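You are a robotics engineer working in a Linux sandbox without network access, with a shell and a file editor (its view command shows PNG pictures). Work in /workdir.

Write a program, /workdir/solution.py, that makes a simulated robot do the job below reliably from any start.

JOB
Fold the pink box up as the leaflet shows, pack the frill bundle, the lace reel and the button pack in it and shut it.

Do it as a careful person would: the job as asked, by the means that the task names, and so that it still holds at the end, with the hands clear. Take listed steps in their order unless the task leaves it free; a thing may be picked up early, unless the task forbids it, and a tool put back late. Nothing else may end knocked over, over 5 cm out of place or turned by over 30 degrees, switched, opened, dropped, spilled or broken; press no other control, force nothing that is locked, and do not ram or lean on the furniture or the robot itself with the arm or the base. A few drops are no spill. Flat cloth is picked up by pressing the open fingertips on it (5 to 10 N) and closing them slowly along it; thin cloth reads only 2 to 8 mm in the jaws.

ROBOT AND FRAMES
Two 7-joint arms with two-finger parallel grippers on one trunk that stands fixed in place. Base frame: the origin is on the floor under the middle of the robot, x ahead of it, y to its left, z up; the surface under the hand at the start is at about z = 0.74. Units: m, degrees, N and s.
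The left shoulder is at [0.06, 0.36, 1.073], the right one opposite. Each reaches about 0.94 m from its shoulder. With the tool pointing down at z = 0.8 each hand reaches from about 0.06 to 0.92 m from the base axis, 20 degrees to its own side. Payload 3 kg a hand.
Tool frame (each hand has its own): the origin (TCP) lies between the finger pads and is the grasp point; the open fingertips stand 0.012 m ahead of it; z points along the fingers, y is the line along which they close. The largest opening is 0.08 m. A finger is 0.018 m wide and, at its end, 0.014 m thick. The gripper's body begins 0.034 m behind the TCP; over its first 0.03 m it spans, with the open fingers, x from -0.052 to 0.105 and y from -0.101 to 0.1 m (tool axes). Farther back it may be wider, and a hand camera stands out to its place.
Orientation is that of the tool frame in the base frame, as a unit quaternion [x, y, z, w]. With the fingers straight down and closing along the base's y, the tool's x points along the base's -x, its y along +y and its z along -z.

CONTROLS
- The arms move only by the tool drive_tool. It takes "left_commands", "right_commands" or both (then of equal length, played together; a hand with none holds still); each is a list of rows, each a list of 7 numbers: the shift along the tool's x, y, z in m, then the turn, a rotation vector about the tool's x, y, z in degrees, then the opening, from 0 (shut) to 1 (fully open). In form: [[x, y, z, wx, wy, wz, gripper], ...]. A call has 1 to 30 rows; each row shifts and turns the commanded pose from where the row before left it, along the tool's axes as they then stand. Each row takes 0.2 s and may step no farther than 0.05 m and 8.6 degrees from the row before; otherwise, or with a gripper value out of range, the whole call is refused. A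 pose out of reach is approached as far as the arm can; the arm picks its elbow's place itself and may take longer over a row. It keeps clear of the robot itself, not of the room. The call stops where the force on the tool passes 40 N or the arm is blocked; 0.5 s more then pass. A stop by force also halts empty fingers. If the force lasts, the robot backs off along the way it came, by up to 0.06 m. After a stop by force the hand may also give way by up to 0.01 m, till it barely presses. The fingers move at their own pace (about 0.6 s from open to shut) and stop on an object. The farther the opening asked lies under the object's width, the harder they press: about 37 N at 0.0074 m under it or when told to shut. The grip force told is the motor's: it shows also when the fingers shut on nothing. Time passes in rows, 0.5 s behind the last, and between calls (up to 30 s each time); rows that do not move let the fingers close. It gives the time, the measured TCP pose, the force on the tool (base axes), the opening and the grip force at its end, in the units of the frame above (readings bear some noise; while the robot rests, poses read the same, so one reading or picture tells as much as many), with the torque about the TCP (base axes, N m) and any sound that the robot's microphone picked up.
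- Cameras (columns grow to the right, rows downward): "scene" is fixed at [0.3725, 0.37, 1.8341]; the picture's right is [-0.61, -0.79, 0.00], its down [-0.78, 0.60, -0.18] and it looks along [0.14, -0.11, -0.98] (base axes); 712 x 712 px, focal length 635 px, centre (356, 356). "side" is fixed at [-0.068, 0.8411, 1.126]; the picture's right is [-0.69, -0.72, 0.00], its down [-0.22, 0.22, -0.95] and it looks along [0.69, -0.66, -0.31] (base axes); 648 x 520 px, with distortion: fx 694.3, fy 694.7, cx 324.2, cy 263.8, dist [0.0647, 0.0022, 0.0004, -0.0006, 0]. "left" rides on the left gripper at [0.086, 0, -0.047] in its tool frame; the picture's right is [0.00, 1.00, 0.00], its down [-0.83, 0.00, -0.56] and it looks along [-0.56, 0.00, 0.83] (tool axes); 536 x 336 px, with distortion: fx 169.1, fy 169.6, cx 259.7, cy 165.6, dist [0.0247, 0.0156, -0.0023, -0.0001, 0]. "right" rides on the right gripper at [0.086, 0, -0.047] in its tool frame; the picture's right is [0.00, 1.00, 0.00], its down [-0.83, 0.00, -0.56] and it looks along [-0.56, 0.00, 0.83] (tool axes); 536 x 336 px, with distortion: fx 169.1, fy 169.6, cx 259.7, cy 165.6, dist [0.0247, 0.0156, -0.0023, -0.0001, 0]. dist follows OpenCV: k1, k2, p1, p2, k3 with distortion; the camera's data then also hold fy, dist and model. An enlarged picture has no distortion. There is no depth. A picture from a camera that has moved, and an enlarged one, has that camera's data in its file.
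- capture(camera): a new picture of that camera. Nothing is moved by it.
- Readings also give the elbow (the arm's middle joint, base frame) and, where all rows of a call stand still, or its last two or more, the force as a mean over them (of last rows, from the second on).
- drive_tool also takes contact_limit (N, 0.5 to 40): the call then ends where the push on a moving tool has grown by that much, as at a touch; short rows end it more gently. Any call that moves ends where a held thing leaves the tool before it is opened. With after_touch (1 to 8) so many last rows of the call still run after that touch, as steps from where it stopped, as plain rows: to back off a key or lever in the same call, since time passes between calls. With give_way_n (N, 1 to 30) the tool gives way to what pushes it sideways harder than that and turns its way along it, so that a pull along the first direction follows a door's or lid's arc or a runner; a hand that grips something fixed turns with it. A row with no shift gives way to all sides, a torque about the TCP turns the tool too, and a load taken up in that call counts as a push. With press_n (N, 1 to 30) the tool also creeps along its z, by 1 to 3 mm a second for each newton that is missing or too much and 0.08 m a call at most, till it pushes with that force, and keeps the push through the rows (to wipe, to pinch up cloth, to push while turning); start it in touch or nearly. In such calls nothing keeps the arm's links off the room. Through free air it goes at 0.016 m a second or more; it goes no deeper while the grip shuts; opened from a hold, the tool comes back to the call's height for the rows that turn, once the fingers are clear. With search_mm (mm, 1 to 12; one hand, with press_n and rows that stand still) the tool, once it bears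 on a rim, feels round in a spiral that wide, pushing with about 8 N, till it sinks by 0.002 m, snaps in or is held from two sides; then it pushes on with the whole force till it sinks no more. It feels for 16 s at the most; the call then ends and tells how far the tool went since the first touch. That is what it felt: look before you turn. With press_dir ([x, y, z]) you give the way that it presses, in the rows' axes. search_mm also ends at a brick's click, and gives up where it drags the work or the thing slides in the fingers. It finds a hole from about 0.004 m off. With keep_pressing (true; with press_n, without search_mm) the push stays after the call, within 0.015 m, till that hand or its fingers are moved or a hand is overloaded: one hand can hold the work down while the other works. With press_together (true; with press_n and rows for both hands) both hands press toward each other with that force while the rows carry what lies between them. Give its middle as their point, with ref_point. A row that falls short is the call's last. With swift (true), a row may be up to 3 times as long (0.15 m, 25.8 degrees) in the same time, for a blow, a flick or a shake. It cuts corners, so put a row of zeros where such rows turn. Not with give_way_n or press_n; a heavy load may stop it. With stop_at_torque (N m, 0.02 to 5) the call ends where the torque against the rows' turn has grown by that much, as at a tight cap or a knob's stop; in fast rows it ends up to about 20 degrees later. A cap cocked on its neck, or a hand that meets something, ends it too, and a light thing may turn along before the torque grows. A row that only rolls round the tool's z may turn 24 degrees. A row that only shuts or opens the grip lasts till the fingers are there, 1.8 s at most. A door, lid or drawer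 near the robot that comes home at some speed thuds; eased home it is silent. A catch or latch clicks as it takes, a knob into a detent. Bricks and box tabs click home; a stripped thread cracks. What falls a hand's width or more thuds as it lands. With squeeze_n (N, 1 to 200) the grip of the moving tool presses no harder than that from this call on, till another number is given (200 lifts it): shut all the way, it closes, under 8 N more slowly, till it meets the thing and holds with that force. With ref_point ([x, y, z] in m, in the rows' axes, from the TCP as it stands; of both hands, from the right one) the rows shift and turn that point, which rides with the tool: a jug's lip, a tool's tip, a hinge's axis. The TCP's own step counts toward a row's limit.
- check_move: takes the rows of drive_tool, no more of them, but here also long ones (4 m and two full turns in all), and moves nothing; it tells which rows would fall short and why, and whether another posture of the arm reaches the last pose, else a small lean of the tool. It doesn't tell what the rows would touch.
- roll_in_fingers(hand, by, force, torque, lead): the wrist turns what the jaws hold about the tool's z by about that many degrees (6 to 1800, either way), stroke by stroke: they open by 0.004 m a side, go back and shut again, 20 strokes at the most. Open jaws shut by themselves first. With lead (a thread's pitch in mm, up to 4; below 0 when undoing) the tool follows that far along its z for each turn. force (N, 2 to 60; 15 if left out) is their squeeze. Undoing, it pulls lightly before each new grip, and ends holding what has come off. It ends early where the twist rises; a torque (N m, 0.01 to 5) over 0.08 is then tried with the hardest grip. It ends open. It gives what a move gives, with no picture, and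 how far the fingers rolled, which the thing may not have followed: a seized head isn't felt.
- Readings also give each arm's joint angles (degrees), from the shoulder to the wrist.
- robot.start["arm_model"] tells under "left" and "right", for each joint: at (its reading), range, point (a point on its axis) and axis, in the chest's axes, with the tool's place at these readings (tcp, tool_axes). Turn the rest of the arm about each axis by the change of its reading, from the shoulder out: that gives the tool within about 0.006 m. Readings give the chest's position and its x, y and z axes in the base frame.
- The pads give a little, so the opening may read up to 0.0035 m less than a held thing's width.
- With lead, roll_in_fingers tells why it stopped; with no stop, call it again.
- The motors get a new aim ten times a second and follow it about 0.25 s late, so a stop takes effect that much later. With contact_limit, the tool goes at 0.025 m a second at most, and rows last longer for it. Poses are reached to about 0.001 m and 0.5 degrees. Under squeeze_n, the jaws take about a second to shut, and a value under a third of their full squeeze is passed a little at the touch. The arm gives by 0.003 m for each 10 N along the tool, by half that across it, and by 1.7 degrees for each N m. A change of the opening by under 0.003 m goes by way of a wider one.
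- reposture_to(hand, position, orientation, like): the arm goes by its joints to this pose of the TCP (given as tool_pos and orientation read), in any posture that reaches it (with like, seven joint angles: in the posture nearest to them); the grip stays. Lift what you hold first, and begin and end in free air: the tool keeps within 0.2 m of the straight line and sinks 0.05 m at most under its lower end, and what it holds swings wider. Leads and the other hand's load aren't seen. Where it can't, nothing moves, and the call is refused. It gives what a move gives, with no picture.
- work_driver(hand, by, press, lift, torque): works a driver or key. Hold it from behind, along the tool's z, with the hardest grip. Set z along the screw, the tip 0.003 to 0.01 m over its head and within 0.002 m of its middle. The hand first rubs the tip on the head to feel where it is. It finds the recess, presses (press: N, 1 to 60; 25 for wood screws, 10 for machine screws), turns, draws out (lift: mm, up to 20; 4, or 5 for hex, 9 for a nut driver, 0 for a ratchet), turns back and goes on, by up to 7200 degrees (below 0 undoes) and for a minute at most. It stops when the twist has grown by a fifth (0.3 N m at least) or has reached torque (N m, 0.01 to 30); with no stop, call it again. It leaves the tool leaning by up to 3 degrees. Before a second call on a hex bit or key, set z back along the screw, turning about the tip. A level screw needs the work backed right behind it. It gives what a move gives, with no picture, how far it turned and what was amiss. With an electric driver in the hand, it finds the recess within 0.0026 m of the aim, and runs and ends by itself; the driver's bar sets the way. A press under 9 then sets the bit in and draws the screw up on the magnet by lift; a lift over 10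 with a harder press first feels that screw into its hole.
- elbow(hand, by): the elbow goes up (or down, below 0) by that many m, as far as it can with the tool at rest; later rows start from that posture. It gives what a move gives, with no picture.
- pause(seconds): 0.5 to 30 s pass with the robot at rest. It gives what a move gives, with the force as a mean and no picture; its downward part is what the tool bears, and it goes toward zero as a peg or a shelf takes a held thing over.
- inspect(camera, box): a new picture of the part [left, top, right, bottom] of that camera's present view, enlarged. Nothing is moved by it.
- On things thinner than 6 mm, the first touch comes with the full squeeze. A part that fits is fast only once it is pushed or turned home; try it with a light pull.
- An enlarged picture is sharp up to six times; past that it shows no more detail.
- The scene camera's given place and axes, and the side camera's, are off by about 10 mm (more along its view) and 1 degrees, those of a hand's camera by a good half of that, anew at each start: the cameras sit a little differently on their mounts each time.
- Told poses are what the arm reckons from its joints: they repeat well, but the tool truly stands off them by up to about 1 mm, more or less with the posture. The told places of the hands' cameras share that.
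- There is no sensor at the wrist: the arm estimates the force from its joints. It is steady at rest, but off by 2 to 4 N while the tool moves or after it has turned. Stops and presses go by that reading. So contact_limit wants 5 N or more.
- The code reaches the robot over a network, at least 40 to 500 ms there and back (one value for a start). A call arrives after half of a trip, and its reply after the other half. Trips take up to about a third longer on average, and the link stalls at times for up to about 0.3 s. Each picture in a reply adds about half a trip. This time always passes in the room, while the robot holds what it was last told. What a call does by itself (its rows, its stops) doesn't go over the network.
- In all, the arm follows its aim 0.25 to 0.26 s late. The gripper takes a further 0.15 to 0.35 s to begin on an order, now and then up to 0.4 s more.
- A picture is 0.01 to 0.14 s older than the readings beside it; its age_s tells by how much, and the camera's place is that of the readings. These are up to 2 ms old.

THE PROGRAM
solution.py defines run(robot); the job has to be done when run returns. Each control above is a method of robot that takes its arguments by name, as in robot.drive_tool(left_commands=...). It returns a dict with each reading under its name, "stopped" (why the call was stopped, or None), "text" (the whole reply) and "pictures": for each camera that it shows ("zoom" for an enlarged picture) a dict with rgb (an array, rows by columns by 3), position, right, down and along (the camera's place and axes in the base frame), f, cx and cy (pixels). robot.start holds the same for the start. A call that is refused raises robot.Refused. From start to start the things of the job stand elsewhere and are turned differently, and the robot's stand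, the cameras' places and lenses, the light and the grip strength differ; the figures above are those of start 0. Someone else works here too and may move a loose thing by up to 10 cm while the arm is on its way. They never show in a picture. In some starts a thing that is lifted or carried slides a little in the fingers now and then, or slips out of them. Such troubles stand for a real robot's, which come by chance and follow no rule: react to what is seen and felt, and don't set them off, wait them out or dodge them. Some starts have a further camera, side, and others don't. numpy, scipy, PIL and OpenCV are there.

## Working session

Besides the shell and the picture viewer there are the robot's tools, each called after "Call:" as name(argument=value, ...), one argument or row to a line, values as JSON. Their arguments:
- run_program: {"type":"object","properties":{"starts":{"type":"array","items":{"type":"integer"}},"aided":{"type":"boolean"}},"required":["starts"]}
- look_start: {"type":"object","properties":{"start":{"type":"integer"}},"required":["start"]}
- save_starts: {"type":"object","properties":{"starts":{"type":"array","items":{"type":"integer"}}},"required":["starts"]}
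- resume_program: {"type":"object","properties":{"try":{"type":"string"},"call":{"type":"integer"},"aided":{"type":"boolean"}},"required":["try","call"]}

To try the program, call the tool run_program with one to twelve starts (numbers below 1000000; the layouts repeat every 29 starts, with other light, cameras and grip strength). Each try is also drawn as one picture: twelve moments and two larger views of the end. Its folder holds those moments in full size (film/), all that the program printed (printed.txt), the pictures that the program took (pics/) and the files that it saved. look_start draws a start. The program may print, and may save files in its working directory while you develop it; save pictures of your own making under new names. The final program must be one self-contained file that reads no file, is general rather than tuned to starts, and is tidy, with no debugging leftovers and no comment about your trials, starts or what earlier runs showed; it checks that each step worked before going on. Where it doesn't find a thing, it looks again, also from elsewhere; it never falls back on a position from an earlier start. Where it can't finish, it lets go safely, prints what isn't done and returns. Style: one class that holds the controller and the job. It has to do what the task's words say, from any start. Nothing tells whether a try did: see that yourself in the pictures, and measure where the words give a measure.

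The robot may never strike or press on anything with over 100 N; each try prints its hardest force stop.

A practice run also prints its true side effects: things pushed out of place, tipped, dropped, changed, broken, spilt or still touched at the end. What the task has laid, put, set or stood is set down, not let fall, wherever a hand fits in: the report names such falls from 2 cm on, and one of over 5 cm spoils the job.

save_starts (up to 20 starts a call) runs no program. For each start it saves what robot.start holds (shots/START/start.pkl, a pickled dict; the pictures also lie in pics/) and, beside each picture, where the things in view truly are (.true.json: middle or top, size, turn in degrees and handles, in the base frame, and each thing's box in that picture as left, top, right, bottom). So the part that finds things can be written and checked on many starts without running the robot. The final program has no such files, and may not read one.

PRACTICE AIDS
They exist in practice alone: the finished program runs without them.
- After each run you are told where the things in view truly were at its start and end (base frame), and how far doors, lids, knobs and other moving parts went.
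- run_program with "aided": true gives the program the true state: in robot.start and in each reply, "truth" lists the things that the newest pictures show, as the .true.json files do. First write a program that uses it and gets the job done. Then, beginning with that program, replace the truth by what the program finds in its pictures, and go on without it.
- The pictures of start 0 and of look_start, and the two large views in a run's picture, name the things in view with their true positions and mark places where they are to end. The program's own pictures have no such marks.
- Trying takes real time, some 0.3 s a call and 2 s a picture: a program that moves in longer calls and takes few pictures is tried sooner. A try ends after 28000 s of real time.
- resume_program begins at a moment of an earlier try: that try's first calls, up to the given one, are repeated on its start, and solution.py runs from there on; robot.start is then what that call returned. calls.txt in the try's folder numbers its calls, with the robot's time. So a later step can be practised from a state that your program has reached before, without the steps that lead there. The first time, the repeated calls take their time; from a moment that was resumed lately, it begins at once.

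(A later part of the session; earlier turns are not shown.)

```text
truly, at the start (base frame, m): pink box middle [0.536, 0.17, 0.741], turned 180.0 degrees; frill bundle middle [0.49, 0.57, 0.75], turned -129.0 degrees; pink box inside top [0.536, 0.168, 0.743], turned 180.0 degrees; lace reel middle [0.389, -0.344, 0.75], turned 78.0 degrees; button pack middle [0.488, -0.236, 0.75], turned 142.0 degrees; pink box wall top middle [0.536, 0.308, 0.741], turned to -0.0 degrees (shut 90.0, open 0.0); pink box inner wall middle [0.536, 0.338, 0.741], turned to -0.0 degrees (shut 90.0, open 0.0); pink box front wall middle [0.536, 0.278, 0.741], turned to -0.0 degrees (shut 90.0, open 0.0); pink box right front ear middle [0.408, 0.278, 0.741], turned to -0.0 degrees (shut 90.0, open 0.0); pink box left front ear middle [0.664, 0.277, 0.741], turned to -0.0 degrees (shut 90.0, open 0.0); pink box right side middle [0.408, 0.17, 0.741], turned to 0.0 degrees (shut 90.0, open 0.0); pink box left side middle [0.664, 0.17, 0.741], turned to 0.0 degrees (shut 90.0, open 0.0); pink box lid flap middle [0.535, -0.14, 0.741], turned to 0.0 degrees (shut 90.0, open 0.0); pink box left lid wing middle [0.653, -0.045, 0.741], turned to 0.0 degrees (shut 90.0, open 0.0); box leaflet middle [0.817, 0.024, 0.873], turned -90.0 degrees; pink box lid middle [0.536, -0.041, 0.741], turned to 0.0 degrees (shut 90.0, open 0.0)
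truly, at the end (base frame, m): pink box middle [0.481, 0.034, 0.741], turned -179.0 degrees; frill bundle middle [0.513, 0.045, 0.753], turned 2.0 degrees; pink box inside top [0.481, 0.032, 0.743], turned -179.0 degrees; lace reel middle [0.438, -0.011, 0.753], turned -169.0 degrees; button pack middle [0.395, 0.008, 0.763], turned 91.0 degrees; pink box wall top middle [0.48, 0.113, 0.795], turned to 81.1 degrees (shut 90.0, open 0.0); pink box front wall middle [0.48, 0.116, 0.768], turned to 89.5 degrees (shut 90.0, open 0.0); pink box inner wall middle [0.48, 0.109, 0.769], turned to 98.1 degrees (shut 90.0, open 0.0); pink box lid flap middle [0.48, 0.105, 0.771], turned to 89.8 degrees (shut 90.0, open 0.0); pink box right front ear middle [0.408, 0.112, 0.768], turned to 89.6 degrees (shut 90.0, open 0.0); pink box left front ear middle [0.553, 0.114, 0.768], turned to 89.6 degrees (shut 90.0, open 0.0); pink box lid middle [0.481, 0.029, 0.794], turned to 90.4 degrees (shut 90.0, open 0.0); pink box right lid wing middle [0.384, 0.031, 0.774], turned to 88.0 degrees (shut 90.0, open 0.0); pink box left lid wing middle [0.579, 0.034, 0.774], turned to 88.0 degrees (shut 90.0, open 0.0); pink box right side middle [0.38, 0.033, 0.768], turned to 89.3 degrees (shut 90.0, open 0.0); pink box left side middle [0.583, 0.036, 0.768], turned to 89.3 degrees (shut 90.0, open 0.0)
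truly, parts that move: pink box wall top turns from 90 (shut) to 0 (open) degrees: -0 at the start, -0 to 98.1 on the way, 81.1 at the end; pink box inner wall turns from 90 (shut) to 0 (open) degrees: -0 at the start, -0 to 107.9 on the way, 98.1 at the end; pink box front wall turns from 90 (shut) to 0 (open) degrees: -0 at the start, -0 to 90.5 on the way, 89.5 at the end; pink box right front ear turns from 90 (shut) to 0 (open) degrees: -0 at the start, -21 to 143.2 on the way, 89.6 at the end; pink box left front ear turns from 90 (shut) to 0 (open) degrees: -0 at the start, -27 to 144.9 on the way, 89.6 at the end; pink box right side turns from 90 (shut) to 0 (open) degrees: 0 at the start, 0 to 145.4 on the way, 89.3 at the end; pink box left side turns from 90 (shut) to 0 (open) degrees: 0 at the start, 0 to 146 on the way, 89.3 at the end; pink box lid flap turns from 90 (shut) to 0 (open) degrees: 0 at the start, -0.4 to 110.2 on the way, 89.8 at the end
0; 1; 2; 3; 4; 5; 6; 7; 8; 9; 10; 11; 12; 13; 14; 15; 16; 17; Trying again, as dropped 4.
Nothing was put back, as the frill bundle slipped from the fingers.
f(-86,-17,49)t65 DRAW f(-85,-17,48)t64 S140>226z31 S146>32z61 S69>16z28 f(19,-22,13)t0 f(-31,-11,13)t0 18; Trying again, as dropped 7.
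Nothing was put back, as the lace reel slipped from the fingers.
l(81,41,29)t90  l?DRAW l(82,41,29)t90 S140>225z32 S146>32z61 S69>21z45 l(54,44,13)t180 PICK: a finger came down on the lace reel l(55,44,13)t180 19; Trying again, as dropped 20.
Nothing was put back, as the button pack slipped from the fingers.
b(81,27,32)t15 S146>32z61 S69>40z43 b(81,24,33)t3 S146>33z60 S69>35z43 b(82,23,32)t7 S146>33z60 S69>41z43 b(80,22,32)t8   butto z120 e[8.6 4.3 0.4]
  butto z120 e[8.7 4.3 0.2]
  butto z121 e[ 8.4  2.7 -0.5]
PICK: a finger came down on the button pack b(79,21,29)t27 20; t 1420.2 calls 637 90 eNb=90 |-0,1 y-0 t0

start 93: the program ran to its end; ended at 1516 s after 673 calls; force stops 0; side effects: box frill was dropped, not set down; frill bundle was let fall 5 cm into its place; picture: runs/126_start93/film.png
truly, at the start (base frame, m): pink box middle [0.583, 0.063, 0.741], turned 159.0 degrees; frill bundle middle [0.505, 0.394, 0.75], turned -36.0 degrees; pink box inside top [0.582, 0.061, 0.743], turned 159.0 degrees; lace reel middle [0.683, -0.401, 0.75], turned -22.0 degrees; button pack middle [0.737, -0.233, 0.75], turned -60.0 degrees; pink box left lid wing middle [0.617, -0.179, 0.741], turned to 0.0 degrees (shut 90.0, open 0.0); pink box lid flap middle [0.473, -0.227, 0.741], turned to 0.0 degrees (shut 90.0, open 0.0); pink box lid middle [0.508, -0.135, 0.741], turned to 0.0 degrees (shut 90.0, open 0.0); pink box right front ear middle [0.501, 0.209, 0.741], turned to -0.0 degrees (shut 90.0, open 0.0); pink box front wall middle [0.621, 0.164, 0.741], turned to -0.0 degrees (shut 90.0, open 0.0); pink box wall top middle [0.631, 0.192, 0.741], turned to -0.0 degrees (shut 90.0, open 0.0); pink box inner wall middle [0.642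, 0.22, 0.741], turned to -0.0 degrees (shut 90.0, open 0.0); pink box right side middle [0.463, 0.108, 0.741], turned to 0.0 degrees (shut 90.0, open 0.0); pink box left back ear middle [0.664, -0.083, 0.741], turned to 0.0 degrees (shut 90.0, open 0.0); pink box back wall middle [0.544, -0.038, 0.741], turned to -0.0 degrees (shut 90.0, open 0.0); pink box right lid wing middle [0.397, -0.096, 0.741], turned to 0.0 degrees (shut 90.0, open 0.0)
truly, at the end (base frame, m): pink box middle [0.513, -0.07, 0.741], turned -89.0 degrees; frill bundle middle [0.492, -0.02, 0.753], turned -89.0 degrees; pink box inside top [0.515, -0.07, 0.743], turned -89.0 degrees; lace reel middle [0.683, -0.401, 0.75], turned -22.0 degrees; button pack middle [0.589, -0.396, 0.75], turned -90.0 degrees; pink box wall top middle [0.434, -0.071, 0.795], turned to 82.5 degrees (shut 90.0, open 0.0); pink box inner wall middle [0.438, -0.071, 0.769], turned to 96.7 degrees (shut 90.0, open 0.0); pink box front wall middle [0.431, -0.071, 0.768], turned to 89.5 degrees (shut 90.0, open 0.0); pink box left front ear middle [0.433, 0.001, 0.768], turned to 89.6 degrees (shut 90.0, open 0.0); pink box right front ear middle [0.435, -0.144, 0.769], turned to 89.6 degrees (shut 90.0, open 0.0); pink box left side middle [0.511, 0.032, 0.768], turned to 89.7 degrees (shut 90.0, open 0.0); pink box right side middle [0.514, -0.172, 0.768], turned to 88.8 degrees (shut 90.0, open 0.0); pink box left back ear middle [0.592, 0.004, 0.768], turned to 85.8 degrees (shut 90.0, open 0.0); pink box right back ear middle [0.595, -0.142, 0.769], turned to 84.7 degrees (shut 90.0, open 0.0); pink box back wall middle [0.615, -0.068, 0.758], turned to 38.1 degrees (shut 90.0, open 0.0); pink box lid middle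 [0.697, -0.067, 0.821], turned to -0.3 degrees (shut 90.0, open 0.0)
truly, parts that move: pink box left lid wing turns from 90 (shut) to 0 (open) degrees: 0 at the start, -0.1 to 152.8 on the way, 89.9 at the end; pink box lid flap turns from 90 (shut) to 0 (open) degrees: 0 at the start, -0.7 to 107.8 on the way, 62.2 at the end; pink box lid turns from 90 (shut) to 0 (open) degrees: 0 at the start, -1.9 to 10.1 on the way, -0.3 at the end; pink box right front ear turns from 90 (shut) to 0 (open) degrees: -0 at the start, -19.7 to 145.1 on the way, 89.6 at the end; pink box front wall turns from 90 (shut) to 0 (open) degrees: -0 at the start, -0 to 90.5 on the way, 89.5 at the end; pink box wall top turns from 90 (shut) to 0 (open) degrees: -0 at the start, -0 to 98.2 on the way, 82.5 at the end; pink box inner wall turns from 90 (shut) to 0 (open) degrees: -0 at the start, -0 to 109.8 on the way, 96.7 at the end; pink box right side turns from 90 (shut) to 0 (open) degrees: 0 at the start, -1.6 to 144.9 on the way, 88.8 at the end
0; 1; 2; 3; 4; 5; 6; 7; 8; 9; 10; 11;   strayed 226 right [ 0.8  2.7 -2.9] [ 1.2  0.  -0.4]
12; 13; 14; 15; 16; 17; Trying again, as dropped 45.
Nothing was put back, as the frill bundle slipped from the fingers.
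f(-49,-22,13)t0 DRAW f(-49,-23,13)t0 S140>225z32 S146>32z60 S69>16z28 f(-50,-23,13)t0  f?PICK: a finger came down on the frill bundle Trying again, as a finger came down on the frill bundle.
f(-50,-22,13)t0 S146>32z60 S69>17z27 f(-51,-23,13)t0 S146>32z61 S69>17z27 f(-50,-22,13)t0 S146>32z61 S69>16z27 f(-50,-23,13)t0 PICK: a finger came down on the frill bundle Trying again, as a finger came down on the frill bundle.
f(-51,-22,13)t0 S146>32z61 S69>16z28 f(-50,-22,13)t0 S146>32z61 S69>16z28 f(-51,-22,13)t0 S146>33z61 S69>16z28 PICK: a finger came down on the frill bundle Trying again, as a finger came down on the frill bundle.
f(-50,-21,13)t0 S146>32z61 S69>16z28 f(-51,-21,13)t0 S146>32z61 S69>16z28 f(-51,-22,13)t0 S146>31z61 S69>16z28 f(-50,-21,13)t0 PICK: a finger came down on the frill bundle Trying again, as a finger came down on the frill bundle.
f(-50,-23,13)t0 S146>32z61 S69>16z28 f(-51,-22,13)t0 S146>32z61 S69>16z28 S146>32z61 S69>16z28 PICK: a finger came down on the frill bundle Trying again, as a finger came down on the frill bundle.
S146>32z60 S69>16z28 f(-50,-23,13)t0 S146>32z61 S69>16z28 f(-50,-22,13)t0 S146>33z61 S69>17z27 f(-50,-23,13)t0 PICK: a finger came down on the frill bundle FAILED a finger came down on the frill bundle
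t 1515.9 calls 673 0 eNb=85 |-0,-4 y-0 t0

start 94: the program ran to its end; ended at 1432 s after 789 calls; force stops 1, the hardest at 40 N; side effects: box lace was dropped, not set down; picture: runs/126_start94/film.png
truly, at the start (base frame, m): pink box middle [0.57, 0.013, 0.741], turned -178.0 degrees; frill bundle middle [0.475, 0.329, 0.75], turned -22.0 degrees; pink box inside top [0.57, 0.012, 0.743], turned -178.0 degrees; lace reel middle [0.471, -0.384, 0.75], turned 48.0 degrees; button pack middle [0.427, -0.512, 0.75], turned 110.0 degrees; pink box right front ear middle [0.439, 0.117, 0.741], turned to -0.0 degrees (shut 90.0, open 0.0); pink box right side middle [0.442, 0.01, 0.741], turned to 0.0 degrees (shut 90.0, open 0.0); pink box lid flap middle [0.579, -0.296, 0.741], turned to 0.0 degrees (shut 90.0, open 0.0); pink box front wall middle [0.567, 0.122, 0.741], turned to -0.0 degrees (shut 90.0, open 0.0); pink box wall top middle [0.566, 0.151, 0.741], turned to -0.0 degrees (shut 90.0, open 0.0); pink box right lid wing middle [0.459, -0.205, 0.741], turned to 0.0 degrees (shut 90.0, open 0.0); pink box inner wall middle [0.565, 0.181, 0.741], turned to -0.0 degrees (shut 90.0, open 0.0); pink box lid middle [0.576, -0.198, 0.741], turned to 0.0 degrees (shut 90.0, open 0.0); pink box right back ear middle [0.445, -0.098, 0.741], turned to 0.0 degrees (shut 90.0, open 0.0); pink box back wall middle [0.573, -0.095, 0.741], turned to -0.0 degrees (shut 90.0, open 0.0); pink box left front ear middle [0.695, 0.125, 0.741], turned to -0.0 degrees (shut 90.0, open 0.0)
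truly, at the end (base frame, m): pink box middle [0.48, 0.033, 0.741], turned -180.0 degrees; frill bundle middle [0.51, 0.044, 0.753], turned -179.0 degrees; pink box inside top [0.48, 0.032, 0.743], turned -180.0 degrees; lace reel middle [0.43, -0.013, 0.753], turned -138.0 degrees; button pack middle [0.455, 0.037, 0.768], turned -65.0 degrees; pink box wall top middle [0.479, 0.112, 0.795], turned to 79.5 degrees (shut 90.0, open 0.0); pink box front wall middle [0.479, 0.115, 0.768], turned to 89.6 degrees (shut 90.0, open 0.0); pink box inner wall middle [0.479, 0.108, 0.77], turned to 99.6 degrees (shut 90.0, open 0.0); pink box lid flap middle [0.479, 0.105, 0.771], turned to 89.8 degrees (shut 90.0, open 0.0); pink box left front ear middle [0.552, 0.112, 0.768], turned to 89.6 degrees (shut 90.0, open 0.0); pink box right front ear middle [0.407, 0.111, 0.768], turned to 89.6 degrees (shut 90.0, open 0.0); pink box lid middle [0.48, 0.028, 0.794], turned to 90.4 degrees (shut 90.0, open 0.0); pink box left lid wing middle [0.577, 0.032, 0.774], turned to 88.5 degrees (shut 90.0, open 0.0); pink box right lid wing middle [0.382, 0.031, 0.774], turned to 88.0 degrees (shut 90.0, open 0.0); pink box left side middle [0.582, 0.034, 0.768], turned to 89.3 degrees (shut 90.0, open 0.0); pink box right side middle [0.378, 0.033, 0.768], turned to 89.3 degrees (shut 90.0, open 0.0)
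truly, parts that move: pink box right front ear turns from 90 (shut) to 0 (open) degrees: -0 at the start, -20.7 to 143.5 on the way, 89.6 at the end; pink box right side turns from 90 (shut) to 0 (open) degrees: 0 at the start, -0.9 to 145.4 on the way, 89.3 at the end; pink box lid flap turns from 90 (shut) to 0 (open) degrees: 0 at the start, 0 to 109.2 on the way, 89.8 at the end; pink box front wall turns from 90 (shut) to 0 (open) degrees: -0 at the start, -0 to 90.5 on the way, 89.6 at the end; pink box wall top turns from 90 (shut) to 0 (open) degrees: -0 at the start, -0 to 98.2 on the way, 79.5 at the end; pink box right lid wing turns from 90 (shut) to 0 (open) degrees: 0 at the start, -0.1 to 145.2 on the way, 88 at the end; pink box inner wall turns from 90 (shut) to 0 (open) degrees: -0 at the start, -0 to 108.1 on the way, 99.6 at the end; pink box lid turns from 90 (shut) to 0 (open) degrees: 0 at the start, -1.8 to 90.4 on the way, 90.4 at the end
0; 1; 2; 3;   STOP 99: F(-71,-25,5) F(1,0,1) g43.8 L(158,1,0) F(0,1,0) g43.8 sF=32 |-7,-0 y0 t0
    []
Trying again, as stopped in row 14 (left hand): the force on the tool passed its limit at 40 N (the readings are from after the stop); the commanded pose is now the measured one.
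4; 5; 6; 7; 8; 9; 10; 11; 12; 13; 14; 15; 16; 17; Trying again, as dropped 8.
Nothing was put back, as the frill bundle slipped from the fingers.
f(-85,-15,47)t61 DRAW f(-84,-15,46)t59 S140>224z32 f(-70,-16,40)t43  f? f? f? f?Trying again, as the frill bundle does not lie where it is seen.
f(-71,-16,40)t43  f? f?f(-25,-13,13)t0 18; Trying again, as dropped 7.
Nothing was put back, as the lace reel slipped from the fingers.
l(86,42,29)t90  l?DRAW S140>226z31 S146>32z61 S69>21z44 l(54,42,13)t180 PICK: a finger came down on the lace reel l(52,42,13)t180 19; PICK: the fingers shut at 0 mm Trying again, as the fingers shut at 0 mm.
Trying again, as dropped 0.
Nothing was put back, as the button pack slipped from the fingers.
b(103,28,64)t1 DRAW b(103,29,64)t1 S140>226z31 S146>32z61 S69>34z29 b(117,29,20)t90 DRAW b(187,28,20)t90 S140>225z32 b(248,29,20)t90 Trying again, as the button pack met something as it was lowered.
Nothing was put back, as the button pack met something as it was lowered.
b(86,30,43)t90 b(82,22,39)t119  b?  butto z121 e[12.5 -3.4 -3. ]
PICK: a finger came down on the button pack Trying again, as a finger came down on the button pack.
b(84,18,36)t111 DRAW b(83,17,36)t112 S140>224z32 S146>31z63 S69>33z29 b(19,-4,31)t33   butto z121 e[ 7.8  7.4 -0.3]
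PICK: a finger came down on the button pack b(20,-5,30)t32 20; t 1432.0 calls 789 =90 eNb=90 |0,0 y-0 t0

start 95: the program ran to its end; ended at 1335 s after 632 calls; force stops 0; side effects: none; picture: runs/126_start95/film.png
truly, at the start (base frame, m): pink box middle [0.456, 0.122, 0.741], turned -170.0 degrees; frill bundle middle [0.571, 0.399, 0.75], turned 8.0 degrees; pink box inside top [0.456, 0.12, 0.743], turned -170.0 degrees; lace reel middle [0.532, -0.314, 0.75], turned 151.0 degrees; button pack middle [0.334, -0.263, 0.75], turned 169.0 degrees; pink box left front ear middle [0.564, 0.25, 0.741], turned to -0.0 degrees (shut 90.0, open 0.0); yellow t-shirt middle [0.672, -0.394, 0.748], its own corners (two of the hem, then the upper outer ends) [[0.738, -0.273, 0.742], [0.731, -0.275, 0.756], [0.809, -0.375, 0.749], [0.818, -0.385, 0.75]], the middle of its top edge [0.576, -0.297, 0.763], 32% lying open; pink box front wall middle [0.438, 0.229, 0.741], turned to -0.0 degrees (shut 90.0, open 0.0); pink box wall top middle [0.433, 0.258, 0.741], turned to -0.0 degrees (shut 90.0, open 0.0); pink box left side middle [0.582, 0.143, 0.741], turned to 0.0 degrees (shut 90.0, open 0.0); pink box inner wall middle [0.428, 0.287, 0.741], turned to -0.0 degrees (shut 90.0, open 0.0); pink box lid flap middle [0.508, -0.183, 0.741], turned to 0.0 degrees (shut 90.0, open 0.0); pink box left lid wing middle [0.608, -0.07, 0.741], turned to 0.0 degrees (shut 90.0, open 0.0); box leaflet middle [0.775, 0.105, 0.873], turned -82.0 degrees; pink box lid middle [0.491, -0.086, 0.741], turned to 0.0 degrees (shut 90.0, open 0.0); pink box left back ear middle [0.6, 0.037, 0.741], turned to 0.0 degrees (shut 90.0, open 0.0)
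truly, at the end (base frame, m): pink box middle [0.455, 0.031, 0.741], turned -180.0 degrees; frill bundle middle [0.5, 0.062, 0.763], turned -174.0 degrees; pink box inside top [0.455, 0.03, 0.743], turned -180.0 degrees; lace reel middle [0.402, -0.011, 0.753], turned 152.0 degrees; button pack middle [0.435, 0.032, 0.753], turned 123.0 degrees; pink box wall top middle [0.454, 0.11, 0.795], turned to 80.8 degrees (shut 90.0, open 0.0); pink box front wall middle [0.454, 0.113, 0.768], turned to 89.5 degrees (shut 90.0, open 0.0); pink box lid flap middle [0.454, 0.101, 0.775], turned to 88.2 degrees (shut 90.0, open 0.0); pink box inner wall middle [0.454, 0.106, 0.77], turned to 98.3 degrees (shut 90.0, open 0.0); pink box left front ear middle [0.527, 0.11, 0.768], turned to 89.6 degrees (shut 90.0, open 0.0); pink box right front ear middle [0.382, 0.109, 0.768], turned to 89.6 degrees (shut 90.0, open 0.0); pink box lid middle [0.455, 0.024, 0.796], turned to 91.4 degrees (shut 90.0, open 0.0); pink box left lid wing middle [0.553, 0.028, 0.776], turned to 88.0 degrees (shut 90.0, open 0.0); pink box right lid wing middle [0.357, 0.027, 0.776], turned to 87.9 degrees (shut 90.0, open 0.0); pink box left side middle [0.557, 0.032, 0.768], turned to 89.6 degrees (shut 90.0, open 0.0); pink box right side middle [0.353, 0.031, 0.768], turned to 89.2 degrees (shut 90.0, open 0.0)
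truly, parts that move: pink box left front ear turns from 90 (shut) to 0 (open) degrees: -0 at the start, -26.5 to 145.1 on the way, 89.6 at the end; pink box front wall turns from 90 (shut) to 0 (open) degrees: -0 at the start, -0 to 90.5 on the way, 89.5 at the end; pink box wall top turns from 90 (shut) to 0 (open) degrees: -0 at the start, -0 to 98.1 on the way, 80.8 at the end; pink box left side turns from 90 (shut) to 0 (open) degrees: 0 at the start, 0 to 145.8 on the way, 89.6 at the end; pink box inner wall turns from 90 (shut) to 0 (open) degrees: -0 at the start, -0 to 106.2 on the way, 98.3 at the end; pink box lid flap turns from 90 (shut) to 0 (open) degrees: 0 at the start, -0.5 to 111.7 on the way, 88.2 at the end; pink box left lid wing turns from 90 (shut) to 0 (open) degrees: 0 at the start, 0 to 149.4 on the way, 88 at the end; pink box lid turns from 90 (shut) to 0 (open) degrees: 0 at the start, -1.1 to 91.4 on the way, 91.4 at the end
0; 1; 2; 3; 4; 5; 6; 7; 8; 9; 10; 11; 12; 13; 14; 15; 16; 17; Trying again, as dropped 30.
Nothing was put back, as the frill bundle slipped from the fingers.
f(-68,-18,39)t41 S146>31z61 S69>16z28 f(21,-17,13)t0 f(-31,-15,13)t0 18; Trying again, as dropped 7.
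Nothing was put back, as the lace reel slipped from the fingers.
l(89,41,29)t90  l?DRAW l(89,40,29)t90 S140>225z31 S146>32z60 S69>20z45 l(56,41,13)t180 PICK: a finger came down on the lace reel l(56,40,13)t180 19;   STOP 516: F(-281,-21,189) F(-1,2,-0) g80.1 L(289,11,41) F(-1,1,-1) g0.0 fw=90 wt=81 iw=98 bw=37 fl=62 sF=90 wF=88 eFf=90 eFb=86 sN=89 wN=87 eNf=90 eNb=84 |-0,-2 y-0 t0
    []
Trying again, as stopped in row 12 (right hand): the held thing left the tool; the commanded pose is now the measured one.
Nothing was put back, as the button pack slipped from the fingers.
Trying again, as dropped 9.
Nothing was put back, as the button pack slipped from the fingers.
b(88,21,42)t78 DRAW b(87,19,40)t76 S140>225z31 S146>32z61 S69>34z28 b(21,-3,19)t167 PICK: a finger came down on the button pack b(22,-1,19)t162 20; t 1333.5 calls 632 90 eNb=89 |0,-0 y-0 t0

start 98: the program ran to its end; ended at 1037 s after 541 calls; force stops 0; side effects: none; picture: runs/126_start98/film.png
truly, at the start (base frame, m): pink box middle [0.634, 0.146, 0.741], turned 168.0 degrees; frill bundle middle [0.491, 0.358, 0.75], turned 25.0 degrees; pink box inside top [0.634, 0.144, 0.743], turned 168.0 degrees; lace reel middle [0.527, -0.444, 0.75], turned -95.0 degrees; button pack middle [0.676, -0.449, 0.75], turned 93.0 degrees; pink box right front ear middle [0.531, 0.278, 0.741], turned to -0.0 degrees (shut 90.0, open 0.0); pink box front wall middle [0.657, 0.252, 0.741], turned to -0.0 degrees (shut 90.0, open 0.0); pink box right side middle [0.509, 0.173, 0.741], turned to 0.0 degrees (shut 90.0, open 0.0); pink box wall top middle [0.663, 0.281, 0.741], turned to -0.0 degrees (shut 90.0, open 0.0); pink box inner wall middle [0.669, 0.31, 0.741], turned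 to -0.0 degrees (shut 90.0, open 0.0); pink box right back ear middle [0.487, 0.067, 0.741], turned to 0.0 degrees (shut 90.0, open 0.0); pink box back wall middle [0.612, 0.04, 0.741], turned to -0.0 degrees (shut 90.0, open 0.0); pink box lid flap middle [0.57, -0.157, 0.741], turned to 0.0 degrees (shut 90.0, open 0.0); pink box left front ear middle [0.782, 0.225, 0.741], turned to -0.0 degrees (shut 90.0, open 0.0); pink box left side middle [0.76, 0.119, 0.741], turned to 0.0 degrees (shut 90.0, open 0.0); pink box left lid wing middle [0.705, -0.088, 0.741], turned to 0.0 degrees (shut 90.0, open 0.0)
truly, at the end (base frame, m): pink box middle [0.515, 0.031, 0.741], turned -179.0 degrees; frill bundle middle [0.544, 0.046, 0.753], turned -179.0 degrees; pink box inside top [0.515, 0.029, 0.743], turned -179.0 degrees; lace reel middle [0.551, -0.012, 0.753], turned 173.0 degrees; button pack middle [0.466, -0.002, 0.753], turned -88.0 degrees; pink box wall top middle [0.514, 0.11, 0.795], turned to 81.0 degrees (shut 90.0, open 0.0); pink box front wall middle [0.514, 0.113, 0.768], turned to 89.5 degrees (shut 90.0, open 0.0); pink box inner wall middle [0.514, 0.106, 0.77], turned to 98.1 degrees (shut 90.0, open 0.0); pink box lid flap middle [0.514, 0.102, 0.77], turned to 89.1 degrees (shut 90.0, open 0.0); pink box right front ear middle [0.441, 0.109, 0.768], turned to 89.6 degrees (shut 90.0, open 0.0); pink box left front ear middle [0.586, 0.11, 0.768], turned to 89.6 degrees (shut 90.0, open 0.0); pink box lid middle [0.515, 0.026, 0.793], turned to 91.1 degrees (shut 90.0, open 0.0); pink box right lid wing middle [0.417, 0.028, 0.773], turned to 88.0 degrees (shut 90.0, open 0.0); pink box left lid wing middle [0.612, 0.03, 0.773], turned to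 89.0 degrees (shut 90.0, open 0.0); pink box right side middle [0.413, 0.03, 0.768], turned to 89.3 degrees (shut 90.0, open 0.0); pink box left side middle [0.616, 0.032, 0.768], turned to 89.5 degrees (shut 90.0, open 0.0)
truly, parts that move: pink box right front ear turns from 90 (shut) to 0 (open) degrees: -0 at the start, -20.3 to 143.5 on the way, 89.6 at the end; pink box front wall turns from 90 (shut) to 0 (open) degrees: -0 at the start, -0 to 90.5 on the way, 89.5 at the end; pink box right side turns from 90 (shut) to 0 (open) degrees: 0 at the start, -1.6 to 145.2 on the way, 89.3 at the end; pink box wall top turns from 90 (shut) to 0 (open) degrees: -0 at the start, -0 to 98.3 on the way, 81 at the end; pink box inner wall turns from 90 (shut) to 0 (open) degrees: -0 at the start, -0 to 109.7 on the way, 98.1 at the end; pink box right back ear turns from 90 (shut) to 0 (open) degrees: 0 at the start, -20.5 to 142.3 on the way, 89.6 at the end; pink box back wall turns from 90 (shut) to 0 (open) degrees: -0 at the start, -1.9 to 90.5 on the way, 89.7 at the end; pink box lid flap turns from 90 (shut) to 0 (open) degrees: 0 at the start, -0.5 to 109.5 on the way, 89.1 at the end
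0; 1; 2; 3; 4; 5; 6; 7; 8; 9; 10; 11;   settle 1 [2.2 1. ] [0.5 0.9]
12; 13; 14; 15; 16; 17; Trying again, as dropped 2.
Nothing was put back, as the frill bundle slipped from the fingers.
f(-100,-17,64)t0 DRAW f(-86,-16,48)t63 S140>225z32 S146>32z61 S69>16z28 f(21,-17,13)t0 f(-29,-16,13)t0 18;   STOP 414: F(-281,-20,191) F(2,2,0) g80.0 L(203,43,42) F(1,0,-0) g0.0 fw=90 wt=81 iw=98 bw=38 fl=61 sF=90 wF=89 eFf=90 eFb=86 sN=89 wN=84 eNf=90 eNb=84 |-0,-2 y-0 t0
    []
Trying again, as stopped in row 7 (right hand): the held thing left the tool; the commanded pose is now the measured one.
Nothing was put back, as the lace reel slipped from the fingers.
Trying again, as dropped 114.
Nothing was put back, as the lace reel slipped from the fingers.
l(-13,42,13)t0 l(-36,41,13)t0 19;   STOP 478: F(-281,-19,191) F(4,1,2) g80.0 L(199,26,48) F(1,-4,0) g0.0  |-1,-3 y-1 t0
    []
Trying again, as stopped in row 2 (right hand): the held thing left the tool; the commanded pose is now the measured one.
Nothing was put back, as the button pack slipped from the fingers.
20; t 1036.5 calls 541 88 eNb=90 |0,-0 y-0 t0

start 99: the program ran to its end; ended at 1100 s after 586 calls; force stops 1, the hardest at 40 N; side effects: box buttons was dropped, not set down; picture: runs/126_start99/film.png
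truly, at the start (base frame, m): pink box middle [0.527, 0.117, 0.741], turned -179.0 degrees; frill bundle middle [0.369, 0.333, 0.75], turned -104.0 degrees; pink box inside top [0.527, 0.115, 0.743], turned -179.0 degrees; lace reel middle [0.513, -0.315, 0.75], turned 19.0 degrees; button pack middle [0.411, -0.267, 0.75], turned -13.0 degrees; pink box inner wall middle [0.524, 0.284, 0.741], turned to -0.0 degrees (shut 90.0, open 0.0); pink box wall top middle [0.524, 0.255, 0.741], turned to -0.0 degrees (shut 90.0, open 0.0); pink box front wall middle [0.525, 0.225, 0.741], turned to -0.0 degrees (shut 90.0, open 0.0); pink box left front ear middle [0.653, 0.227, 0.741], turned to -0.0 degrees (shut 90.0, open 0.0); pink box right front ear middle [0.397, 0.222, 0.741], turned to -0.0 degrees (shut 90.0, open 0.0); pink box left side middle [0.655, 0.119, 0.741], turned to 0.0 degrees (shut 90.0, open 0.0); pink box left lid wing middle [0.649, -0.095, 0.741], turned to 0.0 degrees (shut 90.0, open 0.0); pink box right side middle [0.399, 0.114, 0.741], turned to 0.0 degrees (shut 90.0, open 0.0); pink box lid flap middle [0.533, -0.193, 0.741], turned to 0.0 degrees (shut 90.0, open 0.0); pink box lid middle [0.531, -0.094, 0.741], turned to 0.0 degrees (shut 90.0, open 0.0); box leaflet middle [0.803, 0.022, 0.873], turned -88.0 degrees
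truly, at the end (base frame, m): pink box middle [0.481, 0.034, 0.741], turned -180.0 degrees; frill bundle middle [0.495, 0.05, 0.753], turned 8.0 degrees; pink box inside top [0.481, 0.032, 0.743], turned -180.0 degrees; lace reel middle [0.517, -0.011, 0.753], turned -109.0 degrees; button pack middle [0.421, -0.001, 0.753], turned -89.0 degrees; pink box wall top middle [0.48, 0.113, 0.795], turned to 78.8 degrees (shut 90.0, open 0.0); pink box front wall middle [0.48, 0.116, 0.768], turned to 89.6 degrees (shut 90.0, open 0.0); pink box inner wall middle [0.48, 0.109, 0.77], turned to 100.3 degrees (shut 90.0, open 0.0); pink box lid flap middle [0.48, 0.105, 0.77], turned to 89.3 degrees (shut 90.0, open 0.0); pink box left front ear middle [0.553, 0.113, 0.768], turned to 89.6 degrees (shut 90.0, open 0.0); pink box right front ear middle [0.408, 0.112, 0.768], turned to 89.6 degrees (shut 90.0, open 0.0); pink box lid middle [0.481, 0.029, 0.793], turned to 90.9 degrees (shut 90.0, open 0.0); pink box left lid wing middle [0.578, 0.033, 0.773], turned to 88.6 degrees (shut 90.0, open 0.0); pink box right lid wing middle [0.383, 0.032, 0.773], turned to 88.0 degrees (shut 90.0, open 0.0); pink box left side middle [0.583, 0.035, 0.768], turned to 89.3 degrees (shut 90.0, open 0.0); pink box right side middle [0.379, 0.033, 0.768], turned to 89.3 degrees (shut 90.0, open 0.0)
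truly, parts that move: pink box inner wall turns from 90 (shut) to 0 (open) degrees: -0 at the start, -0 to 108.9 on the way, 100.3 at the end; pink box wall top turns from 90 (shut) to 0 (open) degrees: -0 at the start, -0 to 98 on the way, 78.8 at the end; pink box front wall turns from 90 (shut) to 0 (open) degrees: -0 at the start, -0 to 90.5 on the way, 89.6 at the end; pink box left front ear turns from 90 (shut) to 0 (open) degrees: -0 at the start, -25.8 to 144.7 on the way, 89.6 at the end; pink box right front ear turns from 90 (shut) to 0 (open) degrees: -0 at the start, -20.6 to 143.5 on the way, 89.6 at the end; pink box left side turns from 90 (shut) to 0 (open) degrees: 0 at the start, 0 to 145.6 on the way, 89.3 at the end; pink box left lid wing turns from 90 (shut) to 0 (open) degrees: 0 at the start, -0.1 to 151.3 on the way, 88.6 at the end; pink box right side turns from 90 (shut) to 0 (open) degrees: 0 at the start, 0 to 145.3 on the way, 89.3 at the end
0; 1; 2; 3; 4; 5; 6; 7; 8; 9; 10; 11; 12; 13; 14; 15; 16; 17; Trying again, as dropped 36.
Nothing was put back, as the frill bundle slipped from the fingers.
f(-60,-19,37)t38 DRAW f(-60,-19,37)t37 S140>225z31 S146>32z60 S69>16z27 f(-13,-19,13)t0 PICK: a finger came down on the frill bundle f(-14,-18,13)t0 18; Trying again, as dropped -2.
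Nothing was put back, as the lace reel slipped from the fingers.
l(150,43,10)t180 DRAW l(221,34,10)t180 S140>225z31 l(220,33,10)t180 l(-36,42,13)t180 19; Trying again, as dropped 4.
Nothing was put back, as the button pack slipped from the fingers.
b(60,30,13)t180 PICK: a finger came down on the button pack b(61,31,13)t180 20; t 1099.1 calls 586 90 eNb=90 |-0,-0 y0 t0

start 100: the program ran to its end; ended at 1348 s after 696 calls; force stops 0; side effects: box buttons was dropped, not set down; picture: runs/126_start100/film.png
truly, at the start (base frame, m): pink box middle [0.474, 0.097, 0.741], turned 170.0 degrees; frill bundle middle [0.342, 0.371, 0.75], turned -108.0 degrees; pink box inside top [0.474, 0.095, 0.743], turned 170.0 degrees; lace reel middle [0.342, -0.343, 0.75], turned 171.0 degrees; button pack middle [0.434, -0.367, 0.75], turned 140.0 degrees; pink box left front ear middle [0.619, 0.18, 0.741], turned to -0.0 degrees (shut 90.0, open 0.0); pink box inner wall middle [0.504, 0.261, 0.741], turned to -0.0 degrees (shut 90.0, open 0.0); pink box wall top middle [0.498, 0.233, 0.741], turned to -0.0 degrees (shut 90.0, open 0.0); pink box front wall middle [0.493, 0.203, 0.741], turned to -0.0 degrees (shut 90.0, open 0.0); box leaflet middle [0.771, 0.008, 0.873], turned -86.0 degrees; pink box left side middle [0.6, 0.074, 0.741], turned to 0.0 degrees (shut 90.0, open 0.0); pink scarf middle [0.695, 0.458, 0.758], its own corners [[0.734, 0.434, 0.741], [0.795, 0.54, 0.741], [0.6, 0.552, 0.741], [0.566, 0.391, 0.741]], 37% lying open; pink box left lid wing middle [0.552, -0.135, 0.741], turned to 0.0 degrees (shut 90.0, open 0.0); yellow t-shirt middle [0.672, -0.494, 0.748], its own corners (two of the hem, then the upper outer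 ends) [[0.738, -0.373, 0.742], [0.731, -0.374, 0.756], [0.809, -0.474, 0.749], [0.819, -0.485, 0.75]], the middle of its top edge [0.576, -0.396, 0.763], 32% lying open; pink box left back ear middle [0.582, -0.032, 0.741], turned to 0.0 degrees (shut 90.0, open 0.0); pink box lid flap middle [0.42, -0.208, 0.741], turned to 0.0 degrees (shut 90.0, open 0.0)
truly, at the end (base frame, m): pink box middle [0.466, 0.034, 0.741], turned -179.0 degrees; frill bundle middle [0.496, 0.047, 0.753], turned 1.0 degrees; pink box inside top [0.466, 0.032, 0.743], turned -179.0 degrees; lace reel middle [0.413, -0.013, 0.753], turned -171.0 degrees; button pack middle [0.419, 0.004, 0.773], turned 89.0 degrees; pink box wall top middle [0.465, 0.113, 0.795], turned to 80.6 degrees (shut 90.0, open 0.0); pink box front wall middle [0.465, 0.116, 0.768], turned to 89.5 degrees (shut 90.0, open 0.0); pink box lid flap middle [0.465, 0.105, 0.772], turned to 89.7 degrees (shut 90.0, open 0.0); pink box inner wall middle [0.465, 0.109, 0.77], turned to 98.5 degrees (shut 90.0, open 0.0); pink box left front ear middle [0.537, 0.113, 0.768], turned to 89.6 degrees (shut 90.0, open 0.0); pink box right front ear middle [0.393, 0.112, 0.768], turned to 89.6 degrees (shut 90.0, open 0.0); pink box lid middle [0.466, 0.029, 0.794], turned to 90.4 degrees (shut 90.0, open 0.0); pink box left lid wing middle [0.564, 0.033, 0.774], turned to 88.0 degrees (shut 90.0, open 0.0); pink box right lid wing middle [0.368, 0.031, 0.774], turned to 88.0 degrees (shut 90.0, open 0.0); pink box left side middle [0.568, 0.035, 0.768], turned to 89.5 degrees (shut 90.0, open 0.0); pink box right side middle [0.364, 0.033, 0.768], turned to 89.3 degrees (shut 90.0, open 0.0)
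truly, parts that move: pink box left front ear turns from 90 (shut) to 0 (open) degrees: -0 at the start, -26 to 147 on the way, 89.6 at the end; pink box inner wall turns from 90 (shut) to 0 (open) degrees: -0 at the start, -0 to 109.3 on the way, 98.5 at the end; pink box wall top turns from 90 (shut) to 0 (open) degrees: -0 at the start, -0 to 98.3 on the way, 80.6 at the end; pink box front wall turns from 90 (shut) to 0 (open) degrees: -0 at the start, -0 to 90.5 on the way, 89.5 at the end; pink box left side turns from 90 (shut) to 0 (open) degrees: 0 at the start, 0 to 146.3 on the way, 89.5 at the end; pink box left lid wing turns from 90 (shut) to 0 (open) degrees: 0 at the start, 0 to 149.7 on the way, 88 at the end; pink box left back ear turns from 90 (shut) to 0 (open) degrees: 0 at the start, -26 to 141.1 on the way, 89.6 at the end; pink box lid flap turns from 90 (shut) to 0 (open) degrees: 0 at the start, -2.5 to 112.5 on the way, 89.7 at the end
0; 1; 2; 3; 4; 5; Trying again, as a side did not stay up.
6; 7; 8; 9; 10; Trying again, as the inner wall's tabs did not hold.
11; 12; 13; 14; 15; 16; 17; Trying again, as dropped 0.
Nothing was put back, as the frill bundle slipped from the fingers.
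f(-101,-18,64)t0 DRAW f(-86,-17,48)t63 S140>224z32 S146>31z61 S69>15z28 f(20,-19,13)t0 f(-30,-12,13)t0 18;   STOP 499: F(-281,-20,190) F(-2,1,-3) g79.7 L(272,11,42) F(1,0,1) g0.0 fw=90 wt=81 iw=98 bw=35 lid=4 fl=61 sF=89 wF=88 eFf=90 eFb=85 sN=89 wN=86 eNf=90 eNb=84 |-0,0 y-0 t0
    []
Trying again, as stopped in row 8 (right hand): the held thing left the tool; the commanded pose is now the measured one.
Nothing was put back, as the lace reel slipped from the fingers.
Trying again, as dropped 10.
Nothing was put back, as the lace reel slipped from the fingers.
l(81,45,29)t90  l?DRAW l(81,43,29)t90 S140>224z31 S146>32z61 S69>21z44 l(56,45,13)t180 PICK: a finger came down on the lace reel l(55,44,13)t180 19; Trying again, as dropped 101.
Nothing was put back, as the button pack slipped from the fingers.
b(49,31,33)t0 S146>32z61 S69>37z43 b(48,31,33)t0 S146>33z60 S69>39z43 b(48,30,33)t0 S146>33z61 S69>38z43 b(48,29,33)t0   butto z121 e[ 6.9  8.3 -0.4]
  butto z121 e[ 9.4  6.3 -0.4]
PICK: a finger came down on the button pack b(47,28,33)t0 20; t 1347.3 calls 696 8 eNb=90 |-0,-1 y-0 t0

start 101: the program ran to its end; ended at 1032 s after 549 calls; force stops 0; side effects: none; picture: runs/126_start101/film.png
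truly, at the start (base frame, m): pink box middle [0.583, 0.102, 0.741], turned 167.0 degrees; frill bundle middle [0.549, 0.468, 0.75], turned 12.0 degrees; pink box inside top [0.583, 0.1, 0.743], turned 167.0 degrees; lace reel middle [0.625, -0.324, 0.75], turned 126.0 degrees; button pack middle [0.593, -0.42, 0.75], turned -153.0 degrees; pink box lid flap middle [0.515, -0.2, 0.741], turned to 0.0 degrees (shut 90.0, open 0.0); pink box right front ear middle [0.482, 0.235, 0.741], turned to -0.0 degrees (shut 90.0, open 0.0); pink box right side middle [0.458, 0.13, 0.741], turned to 0.0 degrees (shut 90.0, open 0.0); pink box front wall middle [0.607, 0.207, 0.741], turned to -0.0 degrees (shut 90.0, open 0.0); pink box lid middle [0.536, -0.104, 0.741], turned to 0.0 degrees (shut 90.0, open 0.0); pink box wall top middle [0.614, 0.236, 0.741], turned to -0.0 degrees (shut 90.0, open 0.0); pink box right lid wing middle [0.421, -0.082, 0.741], turned to 0.0 degrees (shut 90.0, open 0.0); pink box inner wall middle [0.62, 0.265, 0.741], turned to -0.0 degrees (shut 90.0, open 0.0); pink box left lid wing middle [0.65, -0.134, 0.741], turned to 0.0 degrees (shut 90.0, open 0.0); pink box right back ear middle [0.434, 0.025, 0.741], turned to 0.0 degrees (shut 90.0, open 0.0); pink box back wall middle [0.559, -0.004, 0.741], turned to -0.0 degrees (shut 90.0, open 0.0)
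truly, at the end (base frame, m): pink box middle [0.48, 0.035, 0.741], turned -179.0 degrees; frill bundle middle [0.512, 0.051, 0.753], turned -180.0 degrees; pink box inside top [0.48, 0.034, 0.743], turned -179.0 degrees; lace reel middle [0.517, -0.007, 0.753], turned -82.0 degrees; button pack middle [0.432, 0.005, 0.753], turned 91.0 degrees; pink box wall top middle [0.479, 0.114, 0.795], turned to 80.2 degrees (shut 90.0, open 0.0); pink box front wall middle [0.479, 0.117, 0.768], turned to 89.5 degrees (shut 90.0, open 0.0); pink box inner wall middle [0.479, 0.11, 0.77], turned to 98.9 degrees (shut 90.0, open 0.0); pink box lid flap middle [0.479, 0.107, 0.771], turned to 89.7 degrees (shut 90.0, open 0.0); pink box left front ear middle [0.551, 0.115, 0.768], turned to 89.6 degrees (shut 90.0, open 0.0); pink box right front ear middle [0.406, 0.113, 0.768], turned to 89.6 degrees (shut 90.0, open 0.0); pink box lid middle [0.48, 0.03, 0.794], turned to 90.5 degrees (shut 90.0, open 0.0); pink box left lid wing middle [0.578, 0.035, 0.773], turned to 88.0 degrees (shut 90.0, open 0.0); pink box right lid wing middle [0.382, 0.032, 0.773], turned to 88.0 degrees (shut 90.0, open 0.0); pink box left side middle [0.582, 0.037, 0.768], turned to 89.7 degrees (shut 90.0, open 0.0); pink box right side middle [0.378, 0.034, 0.768], turned to 89.3 degrees (shut 90.0, open 0.0)
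truly, parts that move: pink box lid flap turns from 90 (shut) to 0 (open) degrees: 0 at the start, -2 to 115 on the way, 89.7 at the end; pink box right front ear turns from 90 (shut) to 0 (open) degrees: -0 at the start, -14.6 to 141.8 on the way, 89.6 at the end; pink box right side turns from 90 (shut) to 0 (open) degrees: 0 at the start, -0.9 to 143.1 on the way, 89.3 at the end; pink box front wall turns from 90 (shut) to 0 (open) degrees: -0 at the start, -0 to 90.5 on the way, 89.5 at the end; pink box lid turns from 90 (shut) to 0 (open) degrees: 0 at the start, -0.7 to 90.5 on the way, 90.5 at the end; pink box wall top turns from 90 (shut) to 0 (open) degrees: -0 at the start, -0 to 98.3 on the way, 80.2 at the end; pink box right lid wing turns from 90 (shut) to 0 (open) degrees: 0 at the start, -0.1 to 146.3 on the way, 88 at the end; pink box inner wall turns from 90 (shut) to 0 (open) degrees: -0 at the start, -0 to 109 on the way, 98.9 at the end
0; 1; 2; 3; 4; 5; 6; 7; 8; 9; 10; 11; 12; 13; 14; 15; 16; 17; Trying again, as dropped -9.
Nothing was put back, as the frill bundle slipped from the fingers.
f(-119,-18,45)t62 DRAW f(-172,-16,10)t0 S140>224z31 f(-172,-15,10)t0  f?f(-32,-17,13)t0 18; Trying again, as dropped 95.
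Nothing was put back, as the lace reel slipped from the fingers.
l(6,41,13)t0 l(-36,40,13)t0 19; Trying again, as dropped 79.
Nothing was put back, as the button pack slipped from the fingers.
b(48,29,13)t0 b(48,26,13)t0 20; t 1031.8 calls 549 =90 eNb=90 |2,0 y-0 t0
```

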